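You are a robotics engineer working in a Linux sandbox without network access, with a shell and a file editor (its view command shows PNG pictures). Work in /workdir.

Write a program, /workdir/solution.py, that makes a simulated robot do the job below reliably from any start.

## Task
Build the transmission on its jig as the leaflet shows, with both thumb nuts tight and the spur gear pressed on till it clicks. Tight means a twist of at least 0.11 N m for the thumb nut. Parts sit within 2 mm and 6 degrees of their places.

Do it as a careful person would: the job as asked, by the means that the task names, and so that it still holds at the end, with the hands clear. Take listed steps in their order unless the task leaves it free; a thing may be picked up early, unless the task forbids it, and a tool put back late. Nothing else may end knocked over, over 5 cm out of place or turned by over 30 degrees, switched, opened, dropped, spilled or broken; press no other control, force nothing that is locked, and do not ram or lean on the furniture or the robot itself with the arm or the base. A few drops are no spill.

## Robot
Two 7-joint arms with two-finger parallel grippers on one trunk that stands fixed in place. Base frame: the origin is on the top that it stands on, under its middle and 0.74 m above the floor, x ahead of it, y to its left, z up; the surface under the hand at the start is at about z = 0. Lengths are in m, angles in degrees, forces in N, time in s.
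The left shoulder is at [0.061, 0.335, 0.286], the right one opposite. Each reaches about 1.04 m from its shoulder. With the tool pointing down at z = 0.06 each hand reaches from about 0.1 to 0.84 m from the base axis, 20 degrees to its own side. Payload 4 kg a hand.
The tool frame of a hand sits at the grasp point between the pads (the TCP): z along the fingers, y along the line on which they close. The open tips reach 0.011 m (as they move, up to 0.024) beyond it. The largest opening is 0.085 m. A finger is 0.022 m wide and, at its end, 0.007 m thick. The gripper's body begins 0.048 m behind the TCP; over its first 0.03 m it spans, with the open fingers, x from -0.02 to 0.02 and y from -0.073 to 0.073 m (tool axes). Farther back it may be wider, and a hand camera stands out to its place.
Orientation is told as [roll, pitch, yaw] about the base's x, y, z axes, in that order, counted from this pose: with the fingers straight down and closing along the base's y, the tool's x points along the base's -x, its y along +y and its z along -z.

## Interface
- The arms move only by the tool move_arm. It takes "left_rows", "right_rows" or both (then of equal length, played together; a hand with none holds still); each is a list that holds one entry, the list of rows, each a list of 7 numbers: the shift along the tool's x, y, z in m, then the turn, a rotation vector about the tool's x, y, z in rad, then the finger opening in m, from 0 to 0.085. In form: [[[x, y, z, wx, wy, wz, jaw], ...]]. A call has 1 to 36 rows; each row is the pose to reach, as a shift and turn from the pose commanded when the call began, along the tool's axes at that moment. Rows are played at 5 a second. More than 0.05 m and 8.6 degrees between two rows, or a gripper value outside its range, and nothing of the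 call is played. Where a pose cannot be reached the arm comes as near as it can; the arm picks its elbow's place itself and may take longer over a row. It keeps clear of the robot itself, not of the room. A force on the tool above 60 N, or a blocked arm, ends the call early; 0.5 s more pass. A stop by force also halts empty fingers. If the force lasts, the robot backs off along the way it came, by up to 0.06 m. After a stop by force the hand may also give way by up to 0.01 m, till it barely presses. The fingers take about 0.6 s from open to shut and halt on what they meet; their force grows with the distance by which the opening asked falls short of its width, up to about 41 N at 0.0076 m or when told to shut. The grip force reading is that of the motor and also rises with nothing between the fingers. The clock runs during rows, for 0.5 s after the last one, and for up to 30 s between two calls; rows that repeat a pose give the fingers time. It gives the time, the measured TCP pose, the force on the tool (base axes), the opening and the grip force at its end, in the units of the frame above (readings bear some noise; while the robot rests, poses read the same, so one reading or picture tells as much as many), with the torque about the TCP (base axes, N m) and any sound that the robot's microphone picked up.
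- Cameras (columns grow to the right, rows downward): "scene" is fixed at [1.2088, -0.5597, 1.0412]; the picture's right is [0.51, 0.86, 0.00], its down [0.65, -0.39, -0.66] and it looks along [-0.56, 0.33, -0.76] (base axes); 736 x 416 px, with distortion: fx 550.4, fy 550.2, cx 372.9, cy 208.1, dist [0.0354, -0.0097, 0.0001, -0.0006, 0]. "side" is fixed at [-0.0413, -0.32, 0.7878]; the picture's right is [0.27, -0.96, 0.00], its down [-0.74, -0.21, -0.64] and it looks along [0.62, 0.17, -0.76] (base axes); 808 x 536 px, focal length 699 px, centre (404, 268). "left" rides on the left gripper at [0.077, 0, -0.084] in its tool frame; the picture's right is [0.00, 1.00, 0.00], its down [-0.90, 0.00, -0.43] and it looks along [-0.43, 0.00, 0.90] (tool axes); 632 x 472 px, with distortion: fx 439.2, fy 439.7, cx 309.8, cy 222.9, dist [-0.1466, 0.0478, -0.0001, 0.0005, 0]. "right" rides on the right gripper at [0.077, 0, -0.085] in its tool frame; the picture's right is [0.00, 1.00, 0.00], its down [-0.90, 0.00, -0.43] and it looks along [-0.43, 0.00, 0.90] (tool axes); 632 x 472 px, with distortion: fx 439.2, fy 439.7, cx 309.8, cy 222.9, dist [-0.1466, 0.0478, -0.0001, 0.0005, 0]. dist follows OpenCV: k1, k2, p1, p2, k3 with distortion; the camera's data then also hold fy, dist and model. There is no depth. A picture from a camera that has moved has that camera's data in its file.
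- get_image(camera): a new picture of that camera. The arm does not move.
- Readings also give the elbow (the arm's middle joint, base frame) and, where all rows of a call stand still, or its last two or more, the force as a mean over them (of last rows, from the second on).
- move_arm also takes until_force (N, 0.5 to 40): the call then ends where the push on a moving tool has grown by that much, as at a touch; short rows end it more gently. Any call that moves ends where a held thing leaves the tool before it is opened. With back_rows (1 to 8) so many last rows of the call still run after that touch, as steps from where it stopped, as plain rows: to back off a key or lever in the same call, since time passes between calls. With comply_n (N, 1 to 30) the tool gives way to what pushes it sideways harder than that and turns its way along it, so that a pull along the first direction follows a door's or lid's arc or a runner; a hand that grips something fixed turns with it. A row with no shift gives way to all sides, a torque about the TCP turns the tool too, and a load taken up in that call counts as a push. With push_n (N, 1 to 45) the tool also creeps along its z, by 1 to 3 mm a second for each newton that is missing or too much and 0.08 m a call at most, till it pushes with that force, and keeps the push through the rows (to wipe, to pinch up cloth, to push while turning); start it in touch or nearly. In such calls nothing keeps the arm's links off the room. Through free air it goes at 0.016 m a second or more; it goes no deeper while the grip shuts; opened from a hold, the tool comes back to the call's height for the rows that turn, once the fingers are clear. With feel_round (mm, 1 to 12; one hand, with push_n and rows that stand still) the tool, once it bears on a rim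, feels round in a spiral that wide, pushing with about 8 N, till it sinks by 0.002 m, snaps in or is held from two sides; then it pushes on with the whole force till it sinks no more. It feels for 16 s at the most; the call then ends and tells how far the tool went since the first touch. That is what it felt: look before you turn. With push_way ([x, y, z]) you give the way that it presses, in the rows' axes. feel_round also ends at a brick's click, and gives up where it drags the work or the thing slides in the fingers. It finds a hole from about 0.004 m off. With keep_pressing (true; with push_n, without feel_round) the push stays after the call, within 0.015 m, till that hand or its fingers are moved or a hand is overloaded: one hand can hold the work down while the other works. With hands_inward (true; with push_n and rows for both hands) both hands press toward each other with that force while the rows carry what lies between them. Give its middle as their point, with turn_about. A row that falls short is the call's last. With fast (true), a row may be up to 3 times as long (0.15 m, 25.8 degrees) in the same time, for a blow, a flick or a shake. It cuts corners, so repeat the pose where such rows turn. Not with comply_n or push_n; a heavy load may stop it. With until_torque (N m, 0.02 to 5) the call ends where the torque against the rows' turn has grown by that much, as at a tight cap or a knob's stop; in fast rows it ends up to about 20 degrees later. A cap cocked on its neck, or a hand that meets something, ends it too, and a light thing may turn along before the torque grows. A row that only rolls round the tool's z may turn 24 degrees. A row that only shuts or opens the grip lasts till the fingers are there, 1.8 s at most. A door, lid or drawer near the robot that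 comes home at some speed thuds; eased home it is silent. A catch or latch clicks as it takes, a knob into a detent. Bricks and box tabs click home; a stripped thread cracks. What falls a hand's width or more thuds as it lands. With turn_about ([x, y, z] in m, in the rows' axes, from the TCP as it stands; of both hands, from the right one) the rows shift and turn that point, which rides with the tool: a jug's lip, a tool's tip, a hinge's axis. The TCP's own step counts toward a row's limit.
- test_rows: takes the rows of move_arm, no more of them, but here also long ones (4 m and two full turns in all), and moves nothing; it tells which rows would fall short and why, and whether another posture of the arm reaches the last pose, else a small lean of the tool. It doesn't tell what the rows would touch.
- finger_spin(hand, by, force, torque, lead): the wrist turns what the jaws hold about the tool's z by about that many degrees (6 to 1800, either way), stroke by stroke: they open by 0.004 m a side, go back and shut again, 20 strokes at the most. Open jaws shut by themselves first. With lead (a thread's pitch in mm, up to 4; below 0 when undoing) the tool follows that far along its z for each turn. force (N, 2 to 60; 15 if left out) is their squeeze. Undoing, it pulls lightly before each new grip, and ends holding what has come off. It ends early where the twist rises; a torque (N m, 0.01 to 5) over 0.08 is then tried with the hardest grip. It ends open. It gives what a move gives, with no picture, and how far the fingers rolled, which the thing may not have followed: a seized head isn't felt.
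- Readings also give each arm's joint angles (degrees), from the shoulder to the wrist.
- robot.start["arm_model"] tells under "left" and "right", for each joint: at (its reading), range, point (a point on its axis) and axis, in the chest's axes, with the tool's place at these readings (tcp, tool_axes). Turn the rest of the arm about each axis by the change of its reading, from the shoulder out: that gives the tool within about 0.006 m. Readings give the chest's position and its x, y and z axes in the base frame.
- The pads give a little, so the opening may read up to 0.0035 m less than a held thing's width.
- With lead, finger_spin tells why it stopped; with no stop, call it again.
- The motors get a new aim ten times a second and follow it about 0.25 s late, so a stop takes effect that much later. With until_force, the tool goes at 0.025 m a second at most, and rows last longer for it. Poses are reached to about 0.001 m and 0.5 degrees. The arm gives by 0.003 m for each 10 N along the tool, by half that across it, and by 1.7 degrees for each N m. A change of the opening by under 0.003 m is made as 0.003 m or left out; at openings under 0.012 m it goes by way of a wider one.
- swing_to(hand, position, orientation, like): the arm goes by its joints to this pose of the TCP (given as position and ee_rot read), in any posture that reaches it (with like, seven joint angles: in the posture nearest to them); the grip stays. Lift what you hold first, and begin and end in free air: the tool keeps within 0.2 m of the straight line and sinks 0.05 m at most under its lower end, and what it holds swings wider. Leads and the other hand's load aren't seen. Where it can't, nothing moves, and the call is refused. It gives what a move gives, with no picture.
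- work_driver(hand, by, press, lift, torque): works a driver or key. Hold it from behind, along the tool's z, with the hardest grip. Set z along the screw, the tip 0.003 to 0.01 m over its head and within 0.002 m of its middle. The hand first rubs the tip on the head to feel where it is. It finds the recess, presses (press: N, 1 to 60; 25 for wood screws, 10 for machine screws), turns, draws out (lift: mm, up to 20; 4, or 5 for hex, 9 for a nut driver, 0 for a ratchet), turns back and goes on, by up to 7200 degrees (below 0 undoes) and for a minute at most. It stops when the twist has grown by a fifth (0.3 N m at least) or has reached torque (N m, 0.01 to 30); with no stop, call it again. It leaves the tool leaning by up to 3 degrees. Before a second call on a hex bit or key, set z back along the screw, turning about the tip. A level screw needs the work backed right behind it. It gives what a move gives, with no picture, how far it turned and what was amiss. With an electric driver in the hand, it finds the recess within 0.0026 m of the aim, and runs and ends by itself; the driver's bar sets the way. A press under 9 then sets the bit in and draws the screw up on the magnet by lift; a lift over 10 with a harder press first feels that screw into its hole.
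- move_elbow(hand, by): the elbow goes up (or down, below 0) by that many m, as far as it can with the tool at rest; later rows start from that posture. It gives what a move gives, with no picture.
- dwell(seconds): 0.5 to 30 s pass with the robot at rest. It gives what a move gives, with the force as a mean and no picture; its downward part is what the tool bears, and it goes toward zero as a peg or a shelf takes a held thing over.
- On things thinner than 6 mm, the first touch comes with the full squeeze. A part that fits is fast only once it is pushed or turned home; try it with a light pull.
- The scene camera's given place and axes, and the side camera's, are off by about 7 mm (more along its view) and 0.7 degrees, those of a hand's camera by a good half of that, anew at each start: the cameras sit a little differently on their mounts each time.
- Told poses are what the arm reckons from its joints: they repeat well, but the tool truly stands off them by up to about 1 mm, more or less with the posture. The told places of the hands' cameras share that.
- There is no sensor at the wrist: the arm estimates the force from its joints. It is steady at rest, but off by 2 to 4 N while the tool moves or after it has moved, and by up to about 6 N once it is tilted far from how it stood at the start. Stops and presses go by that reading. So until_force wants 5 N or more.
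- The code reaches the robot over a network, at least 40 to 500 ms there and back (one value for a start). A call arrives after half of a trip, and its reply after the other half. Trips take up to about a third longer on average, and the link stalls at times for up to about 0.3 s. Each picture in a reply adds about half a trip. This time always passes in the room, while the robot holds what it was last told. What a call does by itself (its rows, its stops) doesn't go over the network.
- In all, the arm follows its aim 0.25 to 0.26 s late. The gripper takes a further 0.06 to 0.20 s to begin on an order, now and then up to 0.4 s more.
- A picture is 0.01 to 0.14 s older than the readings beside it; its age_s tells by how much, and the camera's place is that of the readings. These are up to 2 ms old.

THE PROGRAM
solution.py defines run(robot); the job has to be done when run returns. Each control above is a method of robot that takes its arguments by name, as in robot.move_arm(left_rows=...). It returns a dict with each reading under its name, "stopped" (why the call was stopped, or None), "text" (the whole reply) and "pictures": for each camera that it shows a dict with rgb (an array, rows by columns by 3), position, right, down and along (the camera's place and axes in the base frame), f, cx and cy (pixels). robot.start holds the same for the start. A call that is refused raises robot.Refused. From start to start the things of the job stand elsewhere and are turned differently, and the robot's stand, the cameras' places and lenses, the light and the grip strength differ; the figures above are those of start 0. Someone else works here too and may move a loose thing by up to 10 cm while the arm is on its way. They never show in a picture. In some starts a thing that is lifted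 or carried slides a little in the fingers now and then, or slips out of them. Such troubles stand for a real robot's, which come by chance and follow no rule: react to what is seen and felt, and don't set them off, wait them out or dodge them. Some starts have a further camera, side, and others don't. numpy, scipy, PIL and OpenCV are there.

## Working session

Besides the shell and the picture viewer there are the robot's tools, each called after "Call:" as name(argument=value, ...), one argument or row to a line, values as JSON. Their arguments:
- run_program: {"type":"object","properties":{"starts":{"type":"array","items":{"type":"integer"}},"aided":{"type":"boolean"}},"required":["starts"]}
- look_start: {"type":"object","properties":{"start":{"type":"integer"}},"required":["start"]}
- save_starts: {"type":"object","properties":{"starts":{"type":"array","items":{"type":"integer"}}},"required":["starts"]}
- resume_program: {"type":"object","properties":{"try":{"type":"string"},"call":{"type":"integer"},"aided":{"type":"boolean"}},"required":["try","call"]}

Start 0 reads:
time_s: 0.0
left_position: [0.4422, 0.1273, 0.309]
left_ee_rot: [0.0, 0.0, 0.0]
left_ft_force: [0.0, 0.0, 0.0]
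left_torque: [0.0, 0.0, 0.0]
left_finger_gap: 0.0853
left_gripper_force: 0.1
left_joint angles: [6.7, 20.1, -30.1, 84.5, 10.2, 78.1, 142.6]
left_elbow: [0.2012, 0.3199, 0.6822]
right_position: [0.4649, -0.2814, 0.2987]
right_ee_rot: [0.1, -0.1, -0.1]
right_ft_force: [0.0, 0.0, 0.0]
right_torque: [0.0, 0.0, 0.0]
right_finger_gap: 0.0853
right_gripper_force: 0.0
right_joint angles: [-41.0, 37.2, -83.4, 89.7, 37.0, 86.2, 136.4]
right_elbow: [0.2409, -0.502, 0.625]
chest position: [0.0001, -0.0002, 0.2859]
chest axes: [[1.0, -0.0002, 0.0], [0.0002, 1.0, 0.0], [0.0, 0.0, 1.0]]
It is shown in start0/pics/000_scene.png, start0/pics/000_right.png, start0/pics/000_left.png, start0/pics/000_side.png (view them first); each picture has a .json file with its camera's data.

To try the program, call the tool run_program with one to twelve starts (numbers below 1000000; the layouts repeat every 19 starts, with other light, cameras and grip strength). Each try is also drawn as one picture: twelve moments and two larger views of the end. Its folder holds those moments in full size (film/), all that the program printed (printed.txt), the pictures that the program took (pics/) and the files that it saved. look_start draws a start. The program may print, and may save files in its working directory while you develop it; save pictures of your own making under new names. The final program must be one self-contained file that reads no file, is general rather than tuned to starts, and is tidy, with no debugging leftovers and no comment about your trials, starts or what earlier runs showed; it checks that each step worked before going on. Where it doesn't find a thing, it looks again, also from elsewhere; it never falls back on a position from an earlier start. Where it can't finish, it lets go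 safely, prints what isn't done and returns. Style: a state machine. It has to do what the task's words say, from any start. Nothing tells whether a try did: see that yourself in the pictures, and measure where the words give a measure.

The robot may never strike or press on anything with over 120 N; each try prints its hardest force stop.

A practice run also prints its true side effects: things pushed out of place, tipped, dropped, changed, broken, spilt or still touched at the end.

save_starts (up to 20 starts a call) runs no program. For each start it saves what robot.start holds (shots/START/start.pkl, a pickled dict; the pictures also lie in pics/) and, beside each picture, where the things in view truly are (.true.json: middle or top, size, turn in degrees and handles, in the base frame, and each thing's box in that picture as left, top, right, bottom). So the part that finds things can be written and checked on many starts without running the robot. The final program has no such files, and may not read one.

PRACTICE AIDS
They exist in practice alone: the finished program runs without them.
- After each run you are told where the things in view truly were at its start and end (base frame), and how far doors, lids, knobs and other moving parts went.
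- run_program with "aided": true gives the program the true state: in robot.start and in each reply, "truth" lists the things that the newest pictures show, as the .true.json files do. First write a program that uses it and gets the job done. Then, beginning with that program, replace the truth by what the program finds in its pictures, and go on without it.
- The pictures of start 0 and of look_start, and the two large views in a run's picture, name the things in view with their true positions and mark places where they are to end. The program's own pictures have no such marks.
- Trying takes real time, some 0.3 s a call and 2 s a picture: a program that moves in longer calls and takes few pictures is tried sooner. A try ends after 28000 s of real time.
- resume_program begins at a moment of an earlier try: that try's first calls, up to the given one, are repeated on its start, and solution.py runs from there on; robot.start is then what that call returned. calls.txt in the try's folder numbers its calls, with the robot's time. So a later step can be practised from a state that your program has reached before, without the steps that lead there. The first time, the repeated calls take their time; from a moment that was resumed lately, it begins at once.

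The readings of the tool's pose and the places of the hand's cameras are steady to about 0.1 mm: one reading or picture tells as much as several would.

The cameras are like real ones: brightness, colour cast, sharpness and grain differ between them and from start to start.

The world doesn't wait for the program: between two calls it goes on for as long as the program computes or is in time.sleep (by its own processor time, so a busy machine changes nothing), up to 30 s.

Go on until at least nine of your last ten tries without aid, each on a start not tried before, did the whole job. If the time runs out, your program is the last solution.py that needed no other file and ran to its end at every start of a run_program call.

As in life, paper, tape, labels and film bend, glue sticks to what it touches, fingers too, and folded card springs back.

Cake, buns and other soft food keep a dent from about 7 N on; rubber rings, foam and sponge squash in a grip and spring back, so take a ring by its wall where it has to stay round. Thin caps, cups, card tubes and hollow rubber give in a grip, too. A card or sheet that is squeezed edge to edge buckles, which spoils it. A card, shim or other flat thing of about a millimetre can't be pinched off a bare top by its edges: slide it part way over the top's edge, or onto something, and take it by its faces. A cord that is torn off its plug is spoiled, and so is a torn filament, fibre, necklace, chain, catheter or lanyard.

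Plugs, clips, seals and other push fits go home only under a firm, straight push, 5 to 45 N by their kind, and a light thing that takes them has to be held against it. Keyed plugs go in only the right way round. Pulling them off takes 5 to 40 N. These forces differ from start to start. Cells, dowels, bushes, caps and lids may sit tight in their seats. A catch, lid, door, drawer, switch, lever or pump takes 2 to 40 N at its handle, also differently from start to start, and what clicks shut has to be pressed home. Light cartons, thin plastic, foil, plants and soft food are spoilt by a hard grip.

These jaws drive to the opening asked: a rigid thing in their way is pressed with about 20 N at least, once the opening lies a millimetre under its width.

```bash
cd /workdir; ls -laR . | head -50; cat start0/pics/*.json; nproc; free -g; python3 -c "import cv2, scipy, numpy; print(cv2.__version__, scipy.__version__, numpy.__version__)"; python3 --version
```

```text
.:
total 16
drwxr-xr-x  4 agent agent 4096 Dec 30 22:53 .
drwxr-xr-x 22 root  root  4096 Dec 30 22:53 ..
drwxr-xr-x  2 agent agent 4096 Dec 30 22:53 pics
drwxr-xr-x  3 agent agent 4096 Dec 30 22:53 start0

./pics:
total 8
drwxr-xr-x 2 agent agent 4096 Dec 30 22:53 .
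drwxr-xr-x 4 agent agent 4096 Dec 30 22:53 ..

./start0:
total 12
drwxr-xr-x 3 agent agent 4096 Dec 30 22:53 .
drwxr-xr-x 4 agent agent 4096 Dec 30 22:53 ..
drwxr-xr-x 2 agent agent 4096 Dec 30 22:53 pics

./start0/pics:
total 1832
drwxr-xr-x 2 agent agent   4096 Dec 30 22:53 .
drwxr-xr-x 3 agent agent   4096 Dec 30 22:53 ..
-rw-r--r-- 1 agent agent    267 Jan  1  1970 000_left.json
-rw-r--r-- 1 agent agent 414562 Jan  1  1970 000_left.png
-rw-r--r-- 1 agent agent    275 Jan  1  1970 000_right.json
-rw-r--r-- 1 agent agent 371083 Jan  1  1970 000_right.png
-rw-r--r-- 1 agent agent    274 Jan  1  1970 000_scene.json
-rw-r--r-- 1 agent agent 395689 Jan  1  1970 000_scene.png
-rw-r--r-- 1 agent agent    197 Jan  1  1970 000_side.json
-rw-r--r-- 1 agent agent 660753 Jan  1  1970 000_side.png
{"position": [0.3653, 0.1271, 0.3933], "right": [-0.0, 1.0, -0.0], "down": [0.9023, 0.0001, 0.4311], "along": [0.4311, -0.0, -0.9023], "f": 439.2, "cx": 309.8, "cy": 222.9, "fy": 439.7, "dist": [-0.1466, 0.0478, -0.0001, 0.0005, 0], "model": "radial", "age_s": 0.028}{"position": [0.3872, -0.2821, 0.3828], "right": [0.0004, 1.0, 0.0017], "down": [0.9023, -0.0011, 0.4312], "along": [0.4312, 0.0013, -0.9023], "f": 439.2, "cx": 309.8, "cy": 222.9, "fy": 439.7, "dist": [-0.1466, 0.0478, -0.0001, 0.0005, 0], "model": "radial", "age_s": 0.028}{"position": [1.2088, -0.5597, 1.0412], "right": [0.5097, 0.8604, 0.0], "down": [0.65, -0.385, -0.6552], "along": [-0.5637, 0.3339, -0.7555], "f": 550.4, "cx": 372.9, "cy": 208.1, "fy": 550.2, "dist": [0.0354, -0.0097, 0.0001, -0.0006, 0], "model": "radial", "age_s": 0.049}{"position": [-0.0413, -0.32, 0.7878], "right": [0.2685, -0.9633, 0.0], "down": [-0.7368, -0.2054, -0.6442], "along": [0.6205, 0.173, -0.7649], "f": 698.7, "cx": 404.0, "cy": 268.0, "age_s":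 0.023}2
               total        used        free      shared  buff/cache   available
Mem:               3           0           3           0           0           3
Swap:              0           0           0
4.12.0 1.16.1 2.3.5
Python 3.13.15
```

View /workdir/start0/pics/000_scene.png

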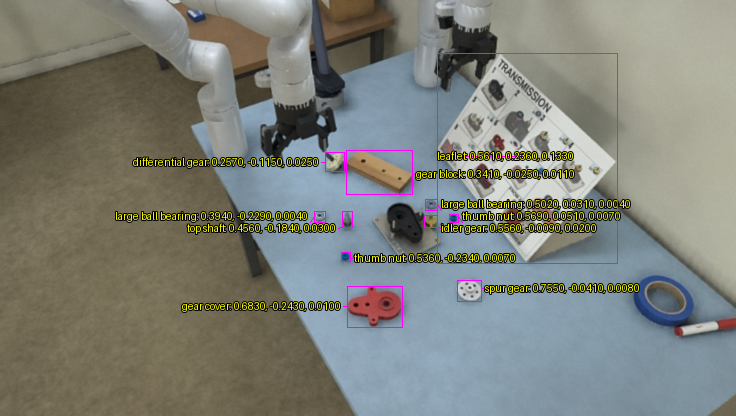

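View /workdir/start0/pics/000_right.png

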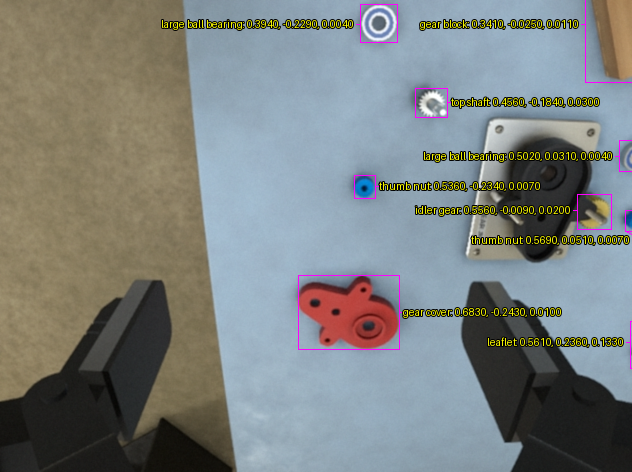

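View /workdir/start0/pics/000_left.png

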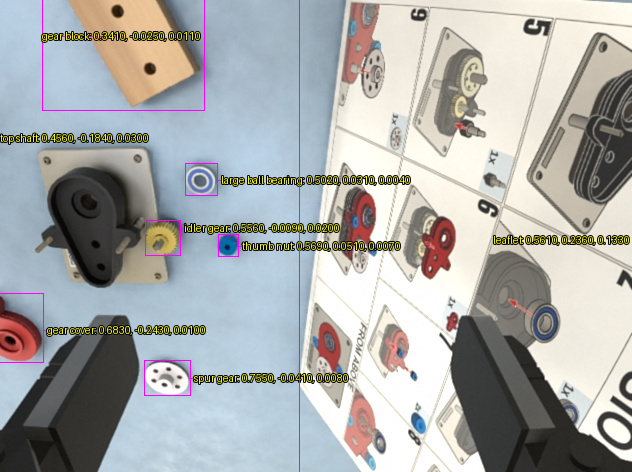

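View /workdir/start0/pics/000_side.png

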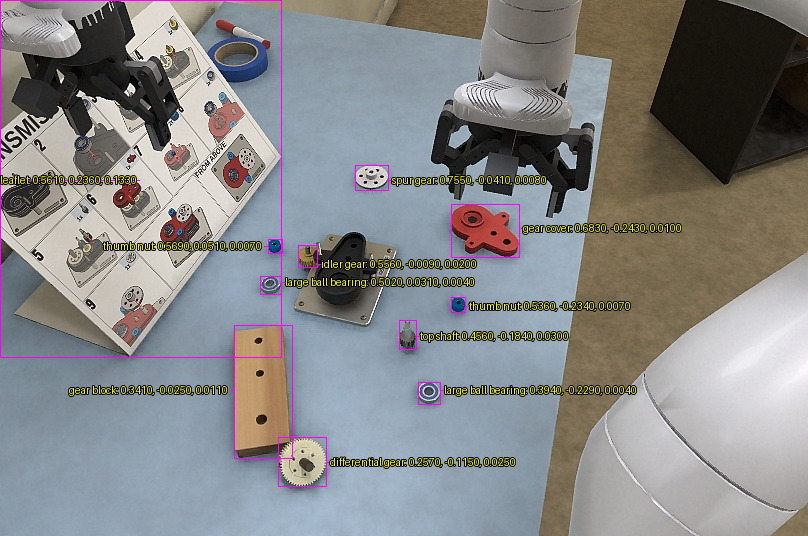

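Call:
save_starts(
  starts=[0,1,2,3,4,5,6,7,8,9,10,11,12,13,14,15,16,17,18],
)

```text
shots/0: start.pkl, pics/000_scene.true.json, pics/000_right.true.json, pics/000_left.true.json, pics/000_side.true.json
shots/1: start.pkl, pics/000_scene.true.json, pics/000_right.true.json, pics/000_left.true.json, pics/000_side.true.json
shots/2: start.pkl, pics/000_scene.true.json, pics/000_right.true.json, pics/000_left.true.json, pics/000_side.true.json
shots/3: start.pkl, pics/000_scene.true.json, pics/000_right.true.json, pics/000_left.true.json, pics/000_side.true.json
shots/4: start.pkl, pics/000_scene.true.json, pics/000_right.true.json, pics/000_left.true.json, pics/000_side.true.json
shots/5: start.pkl, pics/000_scene.true.json, pics/000_right.true.json, pics/000_left.true.json, pics/000_side.true.json
shots/6: start.pkl, pics/000_scene.true.json, pics/000_right.true.json, pics/000_left.true.json, pics/000_side.true.json
shots/7: start.pkl, pics/000_scene.true.json, pics/000_right.true.json, pics/000_left.true.json, pics/000_side.true.json
shots/8: start.pkl, pics/000_scene.true.json, pics/000_right.true.json, pics/000_left.true.json, pics/000_side.true.json
shots/9: start.pkl, pics/000_scene.true.json, pics/000_right.true.json, pics/000_left.true.json, pics/000_side.true.json
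shots/10: start.pkl, pics/000_scene.true.json, pics/000_right.true.json, pics/000_left.true.json, pics/000_side.true.json
shots/11: start.pkl, pics/000_scene.true.json, pics/000_right.true.json, pics/000_left.true.json, pics/000_side.true.json
shots/12: start.pkl, pics/000_scene.true.json, pics/000_right.true.json, pics/000_left.true.json, pics/000_side.true.json
shots/13: start.pkl, pics/000_scene.true.json, pics/000_right.true.json, pics/000_left.true.json, pics/000_side.true.json
shots/14: start.pkl, pics/000_scene.true.json, pics/000_right.true.json, pics/000_left.true.json, pics/000_side.true.json
shots/15: start.pkl, pics/000_scene.true.json, pics/000_right.true.json, pics/000_left.true.json, pics/000_side.true.json
shots/16: start.pkl, pics/000_scene.true.json, pics/000_right.true.json, pics/000_left.true.json, pics/000_side.true.json
shots/17: start.pkl, pics/000_scene.true.json, pics/000_right.true.json, pics/000_left.true.json, pics/000_side.true.json
shots/18: start.pkl, pics/000_scene.true.json, pics/000_right.true.json, pics/000_left.true.json, pics/000_side.true.json
```

```bash
cd /workdir; ls shots/0 shots/0/pics; cat shots/0/pics/000_scene.true.json; echo; cat shots/0/pics/000_left.true.json; python3 -c "
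import pickle
d=pickle.load(open('shots/0/start.pkl','rb'))
for k,v in d.items():
    if k=='pictures':
        for c,p in v.items(): print(c,{a:(b if a!='rgb' else b.shape) for a,b in p.items()})
    else: print(k,repr(v))
"
```

```text
shots/0:
pics
start.pkl

shots/0/pics:
000_left.json
000_left.png
000_left.true.json
000_right.json
000_right.png
000_right.true.json
000_scene.json
000_scene.png
000_scene.true.json
000_side.json
000_side.png
000_side.true.json
{"time_s": 0.0, "things": [{"name": "differential gear", "centre": [0.257, -0.115, 0.025], "size": [0.051, 0.051, 0.058], "yaw": 147.0, "tilt": 41, "foot_top_z": [-0.016, 0.066], "box": [325, 152, 344, 171]}, {"name": "idler gear", "centre": [0.556, -0.009, 0.02], "size": [0.029, 0.029, 0.04], "yaw": 81.0, "tilt": 0, "foot_top_z": [0.0, 0.04], "box": [424, 215, 437, 227]}, {"name": "top shaft", "centre": [0.456, -0.184, 0.03], "size": [0.019, 0.019, 0.059], "yaw": 122.0, "tilt": 0, "foot_top_z": [0.0, 0.059], "box": [342, 211, 352, 227]}, {"name": "large ball bearing", "centre": [0.394, -0.229, 0.004], "size": [0.028, 0.028, 0.008], "yaw": -127.0, "tilt": 0, "foot_top_z": [0.0, 0.008], "box": [314, 211, 325, 222]}, {"name": "large ball bearing", "centre": [0.502, 0.031, 0.004], "size": [0.028, 0.028, 0.008], "yaw": -173.0, "tilt": 0, "foot_top_z": [0.0, 0.008], "box": [425, 199, 437, 210]}, {"name": "gear cover", "centre": [0.683, -0.243, 0.01], "size": [0.116, 0.093, 0.019], "yaw": -118.0, "tilt": 0, "foot_top_z": [0.0, 0.019], "box": [347, 286, 402, 327]}, {"name": "thumb nut", "centre": [0.536, -0.234, 0.007], "size": [0.019, 0.019, 0.013], "yaw": -145.0, "tilt": 0, "foot_top_z": [0.0, 0.013], "box": [341, 252, 350, 261]}, {"name": "thumb nut", "centre": [0.569, 0.051, 0.007], "size": [0.019, 0.019, 0.013], "yaw":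 -69.0, "tilt": 0, "foot_top_z": [0.0, 0.013], "box": [449, 214, 458, 222]}, {"name": "spur gear", "centre": [0.755, -0.041, 0.008], "size": [0.054, 0.054, 0.015], "yaw": -138.0, "tilt": 0, "foot_top_z": [0.0, 0.015], "box": [457, 280, 481, 301]}, {"name": "leaflet", "centre": [0.561, 0.236, 0.133], "size": [0.42, 0.193, 0.265], "yaw": -6.0, "tilt": 0, "foot_top_z": [0.0, 0.265], "box": [437, 53, 617, 263]}, {"name": "gear block", "centre": [0.341, -0.025, 0.011], "size": [0.17, 0.064, 0.022], "yaw": 25.0, "tilt": 0, "foot_top_z": [0.0, 0.022], "box": [346, 150, 412, 194]}]}
{"time_s": 0.0, "things": [{"name": "differential gear", "centre": [0.257, -0.115, 0.025], "size": [0.051, 0.051, 0.058], "yaw": 147.0, "tilt": 41, "foot_top_z": [-0.016, 0.066]}, {"name": "idler gear", "centre": [0.556, -0.009, 0.02], "size": [0.029, 0.029, 0.04], "yaw": 81.0, "tilt": 0, "foot_top_z": [0.0, 0.04], "box": [145, 220, 180, 255]}, {"name": "top shaft", "centre": [0.456, -0.184, 0.03], "size": [0.019, 0.019, 0.059], "yaw": 122.0, "tilt": 0, "foot_top_z": [0.0, 0.059], "box": [-30, 128, -17, 153]}, {"name": "large ball bearing", "centre": [0.394, -0.229, 0.004], "size": [0.028, 0.028, 0.008], "yaw": -127.0, "tilt": 0, "foot_top_z": [0.0, 0.008]}, {"name": "large ball bearing", "centre": [0.502, 0.031, 0.004], "size": [0.028, 0.028, 0.008], "yaw": -173.0, "tilt": 0, "foot_top_z": [0.0, 0.008], "box": [185, 163, 217, 195]}, {"name": "gear cover", "centre": [0.683, -0.243, 0.01], "size": [0.116, 0.093, 0.019], "yaw": -118.0, "tilt": 0, "foot_top_z": [0.0, 0.019], "box": [-30, 293, 43, 362]}, {"name": "thumb nut", "centre": [0.536, -0.234, 0.007], "size": [0.019, 0.019, 0.013], "yaw": -145.0, "tilt": 0, "foot_top_z": [0.0, 0.013]}, {"name": "thumb nut", "centre": [0.569, 0.051, 0.007], "size":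 [0.019, 0.019, 0.013], "yaw": -69.0, "tilt": 0, "foot_top_z": [0.0, 0.013], "box": [218, 234, 238, 256]}, {"name": "spur gear", "centre": [0.755, -0.041, 0.008], "size": [0.054, 0.054, 0.015], "yaw": -138.0, "tilt": 0, "foot_top_z": [0.0, 0.015], "box": [144, 360, 190, 395]}, {"name": "leaflet", "centre": [0.561, 0.236, 0.133], "size": [0.42, 0.193, 0.265], "yaw": -6.0, "tilt": 0, "foot_top_z": [0.0, 0.265], "box": [299, -10, 644, 486]}, {"name": "gear block", "centre": [0.341, -0.025, 0.011], "size": [0.17, 0.064, 0.022], "yaw": 25.0, "tilt": 0, "foot_top_z": [0.0, 0.022], "box": [42, -39, 204, 110]}]}stopped None
text 'time_s: 0.0\nleft_position: [0.4422, 0.1273, 0.309]\nleft_ee_rot: [0.0, 0.0, 0.0]\nleft_ft_force: [0.0, 0.0, 0.0]\nleft_torque: [0.0, 0.0, 0.0]\nleft_finger_gap: 0.0853\nleft_gripper_force: 0.1\nleft_joint angles: [6.7, 20.1, -30.1, 84.5, 10.2, 78.1, 142.6]\nleft_elbow: [0.2012, 0.3199, 0.6822]\nright_position: [0.4649, -0.2814, 0.2987]\nright_ee_rot: [0.1, -0.1, -0.1]\nright_ft_force: [0.0, 0.0, 0.0]\nright_torque: [0.0, 0.0, 0.0]\nright_finger_gap: 0.0853\nright_gripper_force: 0.0\nright_joint angles: [-41.0, 37.2, -83.4, 89.7, 37.0, 86.2, 136.4]\nright_elbow: [0.2409, -0.502, 0.625]\nchest position: [0.0001, -0.0002, 0.2859]\nchest axes: [[1.0, -0.0002, 0.0], [0.0002, 1.0, 0.0], [0.0, 0.0, 1.0]]'
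time_s 0.0
left_position [0.4422, 0.1273, 0.309]
left_ee_rot [0.0, 0.0, 0.0]
left_ft_force [0.0, 0.0, 0.0]
left_torque [0.0, 0.0, 0.0]
left_finger_gap 0.0853
left_gripper_force 0.1
left_joint angles [6.7, 20.1, -30.1, 84.5, 10.2, 78.1, 142.6]
left_elbow [0.2012, 0.3199, 0.6822]
right_position [0.4649, -0.2814, 0.2987]
right_ee_rot [0.1, -0.1, -0.1]
right_ft_force [0.0, 0.0, 0.0]
right_torque [0.0, 0.0, 0.0]
right_finger_gap 0.0853
right_gripper_force 0.0
right_joint angles [-41.0, 37.2, -83.4, 89.7, 37.0, 86.2, 136.4]
right_elbow [0.2409, -0.502, 0.625]
chest position [0.0001, -0.0002, 0.2859]
chest axes [[1.0, -0.0002, 0.0], [0.0002, 1.0, 0.0], [0.0, 0.0, 1.0]]
scene {'position': array([ 1.2088, -0.5597,  1.0412]), 'right': array([0.5097, 0.8604, 0.    ]), 'down': array([ 0.65  , -0.385 , -0.6552]), 'along': array([-0.5637,  0.3339, -0.7555]), 'f': 550.4, 'cx': 372.9, 'cy': 208.1, 'fy': 550.2, 'dist': array([ 0.0354, -0.0097,  0.0001, -0.0006,  0.    ]), 'model': 'radial', 'age_s': 0.049, 'rgb': (416, 736, 3)}
right {'position': array([ 0.3872, -0.2821,  0.3828]), 'right': array([4.0e-04, 1.0e+00, 1.7e-03]), 'down': array([ 0.9023, -0.0011,  0.4312]), 'along': array([ 0.4312,  0.0013, -0.9023]), 'f': 439.2, 'cx': 309.8, 'cy': 222.9, 'fy': 439.7, 'dist': array([-1.466e-01,  4.780e-02, -1.000e-04,  5.000e-04,  0.000e+00]), 'model': 'radial', 'age_s': 0.028, 'rgb': (472, 632, 3)}
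left {'position': array([0.3653, 0.1271, 0.3933]), 'right': array([-0.,  1., -0.]), 'down': array([9.023e-01, 1.000e-04, 4.311e-01]), 'along': array([ 0.4311, -0.    , -0.9023]), 'f': 439.2, 'cx': 309.8, 'cy': 222.9, 'fy': 439.7, 'dist': array([-1.466e-01,  4.780e-02, -1.000e-04,  5.000e-04,  0.000e+00]), 'model': 'radial', 'age_s': 0.028, 'rgb': (472, 632, 3)}
side {'position': array([-0.0413, -0.32  ,  0.7878]), 'right': array([ 0.2685, -0.9633,  0.    ]), 'down': array([-0.7368, -0.2054, -0.6442]), 'along': array([ 0.6205,  0.173 , -0.7649]), 'f': 698.7, 'cx': 404.0, 'cy': 268.0, 'age_s': 0.023, 'rgb': (536, 808, 3)}
arm_model {'left': {'at': [6.68, 20.1, -30.15, 84.48, 10.16, 78.11, 142.59], 'range': [[-175.0, 175.0], [-126.0, 126.0], [-175.0, 175.0], [2.0, 145.0], [-175.0, 175.0], [-117.0, 117.0], [-175.0, 175.0]], 'point': [[0.06, 0.33, -0.1283], [0.0606, 0.3353, 0.0], [0.1332, 0.3333, 0.1976], [0.2013, 0.3197, 0.3963], [0.3598, 0.1907, 0.3546], [0.442, 0.1276, 0.3328], [0.442, 0.1274, 0.1653]], 'axis': [[0.0, 0.0, -1.0], [0.1163, 0.9932, 0.0], [0.3413, -0.04, 0.9391], [0.5691, 0.804, -0.1726], [0.7775, -0.5944, -0.2054], [0.6074, 0.7944, 0.0], [0.0005, -0.0003, -1.0]], 'slides': [False, False, False, False, False, False, False], 'tcp': [0.4421, 0.1274, 0.0233], 'tool_axes': [[-1.0, -0.0001, -0.0005], [-0.0001, 1.0, -0.0003], [0.0005, -0.0003, -1.0]]}, 'right': {'at': [-41.04, 37.2, -83.44, 89.67, 36.97, 86.2, 136.43], 'range': [[-175.0, 175.0], [-126.0, 126.0], [-175.0, 175.0], [2.0, 145.0], [-175.0, 175.0], [-117.0, 117.0], [-175.0, 175.0]], 'point': [[0.06, -0.33, -0.1283], [0.0565, -0.3341, 0.0], [0.1482, -0.4224, 0.1676], [0.2408, -0.502, 0.339], [0.3883, -0.3549, 0.3294], [0.4648, -0.282, 0.3226], [0.4649, -0.2816, 0.1551]], 'axis': [[0.0, 0.0, 1.0], [0.6566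, 0.7542, 0.0], [-0.456, 0.3969, -0.7966], [-0.5218, 0.6058, 0.6006], [-0.7236, -0.6872, 0.0646], [-0.6886, 0.7251, 0.0006], [-0.0009, -0.0016, 1.0]], 'slides': [False, False, False, False, False, False, False], 'tcp': [0.465, -0.2814, 0.0131], 'tool_axes': [[-1.0, 0.0008, -0.0009], [0.0008, 1.0, 0.0017], [0.0009, 0.0016, -1.0]]}}
```

```bash
cd /workdir; python3 -c "
import pickle, json, numpy as np
from PIL import Image
for s in range(19):
    d=pickle.load(open(f'shots/{s}/start.pkl','rb'))
    t=json.load(open(f'shots/{s}/pics/000_scene.true.json'))
    print('==',s,d['left_position'],d['right_position'],d['left_ee_rot'],d['right_ee_rot'],[(c,p['rgb'].shape[:2],round(p['f'])) for c,p in d['pictures'].items()], d['chest position'], d['pictures']['scene']['position'])
    for th in t['things']:
        print('   ',th['name'],th['centre'],th['size'],th['yaw'],th['tilt'],th['foot_top_z'], 'box' in th)
" > starts.txt; head -150 starts.txt
```

```text
== 0 [0.4422, 0.1273, 0.309] [0.4649, -0.2814, 0.2987] [0.0, 0.0, 0.0] [0.1, -0.1, -0.1] [('scene', (416, 736), 550), ('right', (472, 632), 439), ('left', (472, 632), 439), ('side', (536, 808), 699)] [0.0001, -0.0002, 0.2859] [ 1.2088 -0.5597  1.0412]
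    differential gear [0.257, -0.115, 0.025] [0.051, 0.051, 0.058] 147.0 41 [-0.016, 0.066] True
    idler gear [0.556, -0.009, 0.02] [0.029, 0.029, 0.04] 81.0 0 [0.0, 0.04] True
    top shaft [0.456, -0.184, 0.03] [0.019, 0.019, 0.059] 122.0 0 [0.0, 0.059] True
    large ball bearing [0.394, -0.229, 0.004] [0.028, 0.028, 0.008] -127.0 0 [0.0, 0.008] True
    large ball bearing [0.502, 0.031, 0.004] [0.028, 0.028, 0.008] -173.0 0 [0.0, 0.008] True
    gear cover [0.683, -0.243, 0.01] [0.116, 0.093, 0.019] -118.0 0 [0.0, 0.019] True
    thumb nut [0.536, -0.234, 0.007] [0.019, 0.019, 0.013] -145.0 0 [0.0, 0.013] True
    thumb nut [0.569, 0.051, 0.007] [0.019, 0.019, 0.013] -69.0 0 [0.0, 0.013] True
    spur gear [0.755, -0.041, 0.008] [0.054, 0.054, 0.015] -138.0 0 [0.0, 0.015] True
    leaflet [0.561, 0.236, 0.133] [0.42, 0.193, 0.265] -6.0 0 [0.0, 0.265] True
    gear block [0.341, -0.025, 0.011] [0.17, 0.064, 0.022] 25.0 0 [0.0, 0.022] True
== 1 [0.4433, 0.1222, 0.3224] [0.4291, -0.1661, 0.304] [0.0, -0.1, 0.0] [-0.1, -0.1, -0.1] [('scene', (416, 736), 550), ('right', (472, 632), 439), ('left', (472, 632), 439), ('side', (536, 808), 735)] [-0.0001, 0.0001, 0.2858] [ 1.379  -0.416   1.0034]
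    differential gear [0.437, -0.116, 0.029] [0.051, 0.051, 0.058] -24.0 0 [0.0, 0.058] True
    idler gear [0.369, -0.206, 0.02] [0.029, 0.029, 0.04] -132.0 0 [0.0, 0.04] True
    top shaft [0.447, 0.038, 0.03] [0.019, 0.019, 0.059] -103.0 0 [0.0, 0.059] True
    large ball bearing [0.732, -0.114, 0.004] [0.028, 0.028, 0.008] -68.0 0 [0.0, 0.008] True
    large ball bearing [0.393, 0.065, 0.004] [0.028, 0.028, 0.008] 151.0 0 [0.0, 0.008] True
    gear cover [0.527, -0.237, 0.01] [0.116, 0.093, 0.019] -29.0 0 [0.0, 0.019] True
    thumb nut [0.615, 0.025, 0.007] [0.019, 0.019, 0.013] -145.0 0 [0.0, 0.013] True
    thumb nut [0.514, 0.03, 0.007] [0.019, 0.019, 0.013] 144.0 0 [0.0, 0.013] True
    spur gear [0.821, -0.161, 0.008] [0.054, 0.054, 0.015] -8.0 0 [0.0, 0.015] True
    leaflet [0.451, 0.217, 0.133] [0.42, 0.193, 0.265] 5.0 0 [0.0, 0.265] True
    gear block [0.35, -0.025, 0.011] [0.17, 0.064, 0.022] 0.0 0 [0.0, 0.022] True
== 2 [0.3621, 0.1009, 0.3717] [0.4663, -0.2793, 0.3502] [0.0, 0.0, -0.3] [0.0, 0.0, -0.1] [('scene', (416, 736), 542), ('right', (472, 632), 439), ('left', (472, 632), 439), ('side', (536, 808), 736)] [-0.0002, 0.0001, 0.2858] [-0.1655 -0.3792  0.6238]
    differential gear [0.337, -0.13, 0.029] [0.051, 0.051, 0.058] 31.0 0 [0.0, 0.058] True
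    idler gear [0.438, -0.184, 0.02] [0.029, 0.029, 0.04] -161.0 0 [0.0, 0.04] True
    top shaft [0.242, -0.079, 0.03] [0.019, 0.019, 0.059] -154.0 0 [0.0, 0.059] True
    large ball bearing [0.501, 0.038, 0.004] [0.028, 0.028, 0.008] 102.0 0 [0.0, 0.008] True
    large ball bearing [0.554, 0.083, 0.004] [0.028, 0.028, 0.008] -79.0 0 [0.0, 0.008] True
    gear cover [0.772, -0.148, 0.01] [0.116, 0.093, 0.019] -41.0 0 [0.0, 0.019] True
    thumb nut [0.582, -0.197, 0.007] [0.019, 0.019, 0.013] 18.0 0 [0.0, 0.013] True
    thumb nut [0.651, -0.057, 0.007] [0.019, 0.019, 0.013] 130.0 0 [0.0, 0.013] True
    spur gear [0.856, 0.092, 0.008] [0.054, 0.054, 0.015] -45.0 0 [0.0, 0.015] True
    leaflet [0.573, 0.232, 0.133] [0.42, 0.193, 0.265] -1.0 0 [0.0, 0.265] True
    gear block [0.35, -0.025, 0.011] [0.17, 0.064, 0.022] 0.0 0 [0.0, 0.022] True
== 3 [0.3553, 0.1231, 0.3725] [0.4832, -0.2494, 0.3255] [0.0, 0.0, 0.0] [0.0, -0.1, -0.1] [('scene', (416, 736), 391), ('right', (472, 632), 439), ('left', (472, 632), 439), ('side', (536, 808), 649)] [0.0001, -0.0001, 0.2861] [ 1.1461 -0.3355  0.7885]
    differential gear [0.306, -0.108, 0.029] [0.051, 0.051, 0.058] -79.0 0 [0.0, 0.058] True
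    idler gear [0.47, -0.18, 0.02] [0.029, 0.029, 0.04] -110.0 0 [0.0, 0.04] True
    top shaft [0.705, -0.053, 0.03] [0.019, 0.019, 0.059] -78.0 0 [0.0, 0.059] True
    large ball bearing [0.402, 0.124, 0.004] [0.028, 0.028, 0.008] -30.0 0 [0.0, 0.008] True
    large ball bearing [0.553, 0.047, 0.004] [0.028, 0.028, 0.008] 72.0 0 [0.0, 0.008] True
    gear cover [0.671, -0.247, 0.01] [0.116, 0.093, 0.019] -55.0 0 [0.0, 0.019] True
    thumb nut [0.617, -0.144, 0.007] [0.019, 0.019, 0.013] -142.0 0 [0.0, 0.013] True
    thumb nut [0.72, -0.081, 0.007] [0.019, 0.019, 0.013] 92.0 0 [0.0, 0.013] True
    spur gear [0.889, -0.079, 0.008] [0.054, 0.054, 0.015] -157.0 0 [0.0, 0.015] True
    gear block [0.4, -0.025, 0.011] [0.17, 0.064, 0.022] 0.0 0 [0.0, 0.022] True
    leaflet [0.668, 0.187, 0.133] [0.42, 0.193, 0.265] -2.0 0 [0.0, 0.265] True
== 4 [0.4357, 0.1459, 0.3022] [0.4026, -0.2222, 0.368] [0.0, 0.0, 0.0] [0.0, 0.0, 0.0] [('scene', (416, 736), 550), ('right', (472, 632), 439), ('left', (472, 632), 439), ('side', (536, 808), 675)] [-0.0, -0.0001, 0.2857] [ 1.4313 -0.6822  0.8246]
    differential gear [0.358, 0.019, 0.025] [0.051, 0.051, 0.058] 108.0 41 [-0.016, 0.066] True
    idler gear [0.624, 0.047, 0.02] [0.029, 0.029, 0.04] 15.0 0 [0.0, 0.04] True
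    top shaft [0.442, -0.128, 0.03] [0.019, 0.019, 0.059] -6.0 0 [0.0, 0.059] True
    large ball bearing [0.264, -0.216, 0.004] [0.028, 0.028, 0.008] -25.0 0 [0.0, 0.008] True
    large ball bearing [0.325, -0.19, 0.004] [0.028, 0.028, 0.008] 77.0 0 [0.0, 0.008] True
    gear cover [0.701, -0.058, 0.01] [0.116, 0.093, 0.019] 87.0 0 [0.0, 0.019] True
    thumb nut [0.568, 0.031, 0.007] [0.019, 0.019, 0.013] 66.0 0 [0.0, 0.013] True
    thumb nut [0.608, -0.19, 0.007] [0.019, 0.019, 0.013] -129.0 0 [0.0, 0.013] True
    spur gear [0.813, 0.133, 0.008] [0.054, 0.054, 0.015] 3.0 0 [0.0, 0.015] True
    leaflet [0.496, 0.231, 0.133] [0.42, 0.193, 0.265] -2.0 0 [0.0, 0.265] True
    gear block [0.296, -0.052, 0.011] [0.17, 0.064, 0.022] 2.0 0 [0.0, 0.022] True
== 5 [0.3626, 0.0979, 0.3681] [0.4755, -0.2639, 0.2713] [-0.1, 0.0, -0.1] [0.0, -0.1, -0.1] [('scene', (416, 736), 550), ('right', (472, 632), 439), ('left', (472, 632), 439), ('side', (536, 808), 622)] [0.0001, -0.0, 0.2857] [ 1.1781 -0.5561  1.1564]
    differential gear [0.173, -0.061, 0.029] [0.051, 0.051, 0.058] 76.0 0 [0.0, 0.058] True
    idler gear [0.243, 0.047, 0.02] [0.029, 0.029, 0.04] -56.0 0 [0.0, 0.04] True
    top shaft [0.712, 0.03, 0.03] [0.019, 0.019, 0.059] -175.0 0 [0.0, 0.059] True
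    large ball bearing [0.613, 0.029, 0.004] [0.028, 0.028, 0.008] 96.0 0 [0.0, 0.008] True
    large ball bearing [0.589, -0.17, 0.004] [0.028, 0.028, 0.008] 29.0 0 [0.0, 0.008] True
    gear cover [0.792, -0.06, 0.01] [0.116, 0.093, 0.019] -176.0 0 [0.0, 0.019] True
    thumb nut [0.68, -0.16, 0.007] [0.019, 0.019, 0.013] -160.0 0 [0.0, 0.013] True
    thumb nut [0.679, -0.041, 0.007] [0.019, 0.019, 0.013] 12.0 0 [0.0, 0.013] True
    spur gear [0.862, 0.044, 0.008] [0.054, 0.054, 0.015] 66.0 0 [0.0, 0.015] True
    leaflet [0.533, 0.217, 0.133] [0.42, 0.193, 0.265] -5.0 0 [0.0, 0.265] True
    gear block [0.35, -0.025, 0.011] [0.17, 0.064, 0.022] 0.0 0 [0.0, 0.022] True
== 6 [0.4452, 0.1145, 0.3079] [0.4494, -0.3055, 0.3024] [0.0, 0.0, 0.0] [0.0, -0.1, 0.0] [('scene', (416, 736), 452), ('right', (472, 632), 439), ('left', (472, 632), 439), ('side', (536, 808), 736)] [0.0002, 0.0, 0.2857] [ 1.2296 -0.3101  0.6904]
    differential gear [0.222, -0.018, 0.025] [0.051, 0.051, 0.058] 88.0 41 [-0.02, 0.069] True
    idler gear [0.417, -0.298, 0.02] [0.029, 0.029, 0.04] -49.0 0 [0.0, 0.04] True
    top shaft [0.709, 0.007, 0.03] [0.019, 0.019, 0.059] -19.0 0 [0.0, 0.059] True
    large ball bearing [0.299, -0.209, 0.004] [0.028, 0.028, 0.008] 111.0 0 [0.0, 0.008] True
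    large ball bearing [0.66, -0.05, 0.004] [0.028, 0.028, 0.008] 179.0 0 [0.0, 0.008] True
    gear cover [0.746, -0.196, 0.01] [0.116, 0.093, 0.019] -13.0 0 [0.0, 0.019] True
    thumb nut [0.444, -0.267, 0.007] [0.019, 0.019, 0.013] 116.0 0 [0.0, 0.013] True
    thumb nut [0.563, 0.059, 0.007] [0.019, 0.019, 0.013] -124.0 0 [0.0, 0.013] True
    spur gear [0.854, 0.015, 0.008] [0.054, 0.054, 0.015] 109.0 0 [0.0, 0.015] True
    leaflet [0.564, 0.236, 0.133] [0.42, 0.193, 0.265] 13.0 0 [0.0, 0.265] True
    gear block [0.318, 0.031, 0.011] [0.17, 0.064, 0.022] -4.0 0 [0.0, 0.022] True
== 7 [0.3664, 0.0849, 0.3711] [0.3821, -0.2578, 0.3542] [0.0, 0.0, 0.0] [0.0, -0.1, -0.2] [('scene', (416, 736), 550), ('right', (472, 632), 439), ('left', (472, 632), 439), ('side', (536, 808), 636)] [-0.0001, 0.0, 0.286] [ 1.2214 -0.7642  0.9524]
    differential gear [0.307, -0.197, 0.029] [0.051, 0.051, 0.058] 105.0 0 [0.0, 0.058] True
    idler gear [0.379, -0.138, 0.02] [0.029, 0.029, 0.04] -45.0 0 [0.0, 0.04] True
    top shaft [0.303, -0.108, 0.03] [0.019, 0.019, 0.059] 2.0 0 [0.0, 0.059] True
    large ball bearing [0.628, -0.18, 0.004] [0.028, 0.028, 0.008] -125.0 0 [0.0, 0.008] True
    large ball bearing [0.685, -0.054, 0.004] [0.028, 0.028, 0.008] -60.0 0 [0.0, 0.008] True
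    gear cover [0.762, -0.224, 0.01] [0.116, 0.093, 0.019] -10.0 0 [0.0, 0.019] True
    thumb nut [0.467, 0.017, 0.007] [0.019, 0.019, 0.013] -97.0 0 [0.0, 0.013] True
    thumb nut [0.4, -0.111, 0.007] [0.019, 0.019, 0.013] -163.0 0 [0.0, 0.013] True
    spur gear [0.501, -0.208, 0.008] [0.054, 0.054, 0.015] 23.0 0 [0.0, 0.015] True
    gear block [0.35, -0.025, 0.011] [0.17, 0.064, 0.022] 0.0 0 [0.0, 0.022] True
    leaflet [0.59, 0.192, 0.133] [0.42, 0.193, 0.265] -2.0 0 [0.0, 0.265] True
== 8 [0.4497, 0.0959, 0.2724] [0.4827, -0.2503, 0.2765] [0.1, -0.3, -0.2] [0.0, -0.1, 0.1] [('scene', (416, 736), 550), ('right', (472, 632), 439), ('left', (472, 632), 439), ('side', (536, 808), 594)] [0.0002, 0.0, 0.2858] [ 1.0963 -0.6323  0.6896]
    differential gear [0.406, -0.167, 0.029] [0.051, 0.051, 0.058] -1.0 0 [0.0, 0.058] True
    idler gear [0.288, 0.023, 0.015] [0.029, 0.029, 0.04] 57.0 49 [-0.013, 0.043] True
    top shaft [0.391, -0.086, 0.03] [0.019, 0.019, 0.059] -159.0 0 [0.0, 0.059] True
    large ball bearing [0.393, -0.263, 0.004] [0.028, 0.028, 0.008] -173.0 0 [0.0, 0.008] True
    large ball bearing [0.336, -0.216, 0.004] [0.028, 0.028, 0.008] -113.0 0 [0.0, 0.008] True
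    gear cover [0.567, -0.238, 0.01] [0.116, 0.093, 0.019] -174.0 0 [0.0, 0.019] True
    thumb nut [0.4, 0.083, 0.007] [0.019, 0.019, 0.013] 151.0 0 [0.0, 0.013] True
    thumb nut [0.485, 0.033, 0.007] [0.019, 0.019, 0.013] -147.0 0 [0.0, 0.013] True
    spur gear [0.869, -0.032, 0.008] [0.054, 0.054, 0.015] -2.0 0 [0.0, 0.015] True
    leaflet [0.535, 0.226, 0.133] [0.42, 0.193, 0.265] -3.0 0 [0.0, 0.265] True
    gear block [0.35, -0.025, 0.011] [0.17, 0.064, 0.022] 0.0 0 [0.0, 0.022] True
== 9 [0.4509, 0.0905, 0.3075] [0.4671, -0.278, 0.3288] [0.0, 0.0, 0.0] [0.0, -0.1, -0.1] [('scene', (416, 736), 550), ('right', (472, 632), 439), ('left', (472, 632), 439), ('side', (536, 808), 721)] [-0.0, -0.0001, 0.2858] [ 1.4645 -0.5275  1.0253]
    differential gear [0.4, -0.271, 0.029] [0.051, 0.051, 0.058] 0.0 0 [0.0, 0.058] True
    idler gear [0.263, -0.157, 0.02] [0.029, 0.029, 0.04] -99.0 0 [0.0, 0.04] True
    top shaft [0.516, -0.168, 0.03] [0.019, 0.019, 0.059] 109.0 0 [0.0, 0.059] True
    large ball bearing [0.578, -0.189, 0.004] [0.028, 0.028, 0.008] -34.0 0 [0.0, 0.008] True
    large ball bearing [0.293, 0.091, 0.004] [0.028, 0.028, 0.008] -16.0 0 [0.0, 0.008] True
    gear cover [0.695, -0.178, 0.01] [0.116, 0.093, 0.019] 152.0 0 [0.0, 0.019] True
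    thumb nut [0.589, 0.0, 0.007] [0.019, 0.019, 0.013] 156.0 0 [0.0, 0.013] True
    thumb nut [0.485, -0.151, 0.007] [0.019, 0.019, 0.013] 32.0 0 [0.0, 0.013] True
    spur gear [0.869, -0.047, 0.008] [0.054, 0.054, 0.015] -180.0 0 [0.0, 0.015] True
    leaflet [0.646, 0.183, 0.133] [0.42, 0.193, 0.265] 3.0 0 [0.0, 0.265] True
    gear block [0.35, -0.025, 0.011] [0.17, 0.064, 0.022] 0.0 0 [0.0, 0.022] True
== 10 [0.4503, 0.0947, 0.2855] [0.3748, -0.2661, 0.3567] [0.0, 0.0, 0.0] [0.0, 0.0, 0.0] [('scene', (416, 736), 550), ('right', (472, 632), 439), ('left', (472, 632), 439), ('side', (536, 808), 650)] [-0.0002, -0.0002, 0.2859] [ 1.6314 -0.4308  0.8228]
    differential gear [0.496, -0.213, 0.029] [0.051, 0.051, 0.058] 36.0 0 [0.0, 0.058] True
    idler gear [0.485, 0.039, 0.02] [0.029, 0.029, 0.04] 27.0 0 [0.0, 0.04] True
    top shaft [0.519, -0.139, 0.03] [0.019, 0.019, 0.059] -24.0 0 [0.0, 0.059] True
    large ball bearing [0.216, -0.007, 0.004] [0.028, 0.028, 0.008] -176.0 0 [0.0, 0.008] True
    large ball bearing [0.348, -0.132, 0.004] [0.028, 0.028, 0.008] -77.0 0 [0.0, 0.008] True
    gear cover [0.892, -0.103, 0.01] [0.116, 0.093, 0.019] -34.0 0 [0.0, 0.019] True
    thumb nut [0.674, 0.068, 0.007] [0.019, 0.019, 0.013] -108.0 0 [0.0, 0.013] True
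    thumb nut [0.741, 0.068, 0.007] [0.019, 0.019, 0.013] -22.0 0 [0.0, 0.013] True
    spur gear [0.718, -0.071, 0.008] [0.054, 0.054, 0.015] -47.0 0 [0.0, 0.015] True
    leaflet [0.59, 0.234, 0.133] [0.42, 0.193, 0.265] 0.0 0 [0.0, 0.265] True
    gear block [0.35, -0.025, 0.011] [0.17, 0.064, 0.022] 0.0 0 [0.0, 0.022] True
== 11 [0.3685, 0.0765, 0.3426] [0.4349, -0.3265, 0.3137] [0.0, 0.0, 0.0] [0.1, 0.0, -0.1] [('scene', (416, 736), 502), ('right', (472, 632), 439), ('left', (472, 632), 439), ('side', (536, 808), 736)] [-0.0002, -0.0001, 0.2859] [ 1.073  -0.4076  0.7662]
    differential gear [0.205, -0.218, 0.029] [0.051, 0.051, 0.058] -97.0 0 [0.0, 0.058] True
    idler gear [0.323, -0.172, 0.02] [0.029, 0.029, 0.04] -68.0 0 [0.0, 0.04] True
    top shaft [0.487, 0.059, 0.03] [0.019, 0.019, 0.059] 60.0 0 [0.0, 0.059] True
    large ball bearing [0.306, -0.114, 0.004] [0.028, 0.028, 0.008] 61.0 0 [0.0, 0.008] True
    large ball bearing [0.404, -0.192, 0.004] [0.028, 0.028, 0.008] 71.0 0 [0.0, 0.008] True
    gear cover [0.682, -0.025, 0.01] [0.116, 0.093, 0.019] 31.0 0 [0.0, 0.019] True
    thumb nut [0.404, -0.117, 0.007] [0.019, 0.019, 0.013] -22.0 0 [0.0, 0.013] True
    thumb nut [0.799, 0.002, 0.007] [0.019, 0.019, 0.013] -128.0 0 [0.0, 0.013] True
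    spur gear [0.531, -0.199, 0.008] [0.054, 0.054, 0.015] 50.0 0 [0.0, 0.015] True
    leaflet [0.518, 0.198, 0.133] [0.42, 0.193, 0.265] 3.0 0 [0.0, 0.265] True
    gear block [0.3, -0.025, 0.011] [0.17, 0.064, 0.022] 0.0 0 [0.0, 0.022] True
== 12 [0.4244, 0.1769, 0.304] [0.4945, -0.2258, 0.2728] [0.0, 0.0, 0.0] [0.0, -0.1, -0.1] [('scene', (416, 736), 498), ('right', (472, 632), 439), ('left', (472, 632), 439), ('side', (536, 808), 736)] [-0.0, 0.0001, 0.2859] [-0.0872 -0.3576  0.6645]
    differential gear [0.239, -0.093, 0.029] [0.051, 0.051, 0.058] 6.0 0 [0.0, 0.058] True
    idler gear [0.361, -0.098, 0.02] [0.029, 0.029, 0.04] -75.0 0 [0.0, 0.04] True
    top shaft [0.32, 0.047, 0.03] [0.019, 0.019, 0.059] -55.0 0 [0.0, 0.059] True
    large ball bearing [0.549, -0.179, 0.004] [0.028, 0.028, 0.008] 173.0 0 [0.0, 0.008] True
    large ball bearing [0.553, 0.047, 0.004] [0.028, 0.028, 0.008] 97.0 0 [0.0, 0.008] True
```

```bash
cd /workdir; mkdir -p v; python3 -c "
from PIL import Image
ims=[Image.open(f'shots/{s}/pics/000_scene.png') for s in range(19)]
for k in range(0,19,6):
    sub=ims[k:k+6]
    W=max(i.width for i in sub);H=max(i.height for i in sub)
    M=Image.new('RGB',(W*2,H*3))
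    for j,i in enumerate(sub): M.paste(i,((j%2)*W,(j//2)*H))
    M.save(f'v/scenes{k}.png')
"
```

```text
(no output)
```

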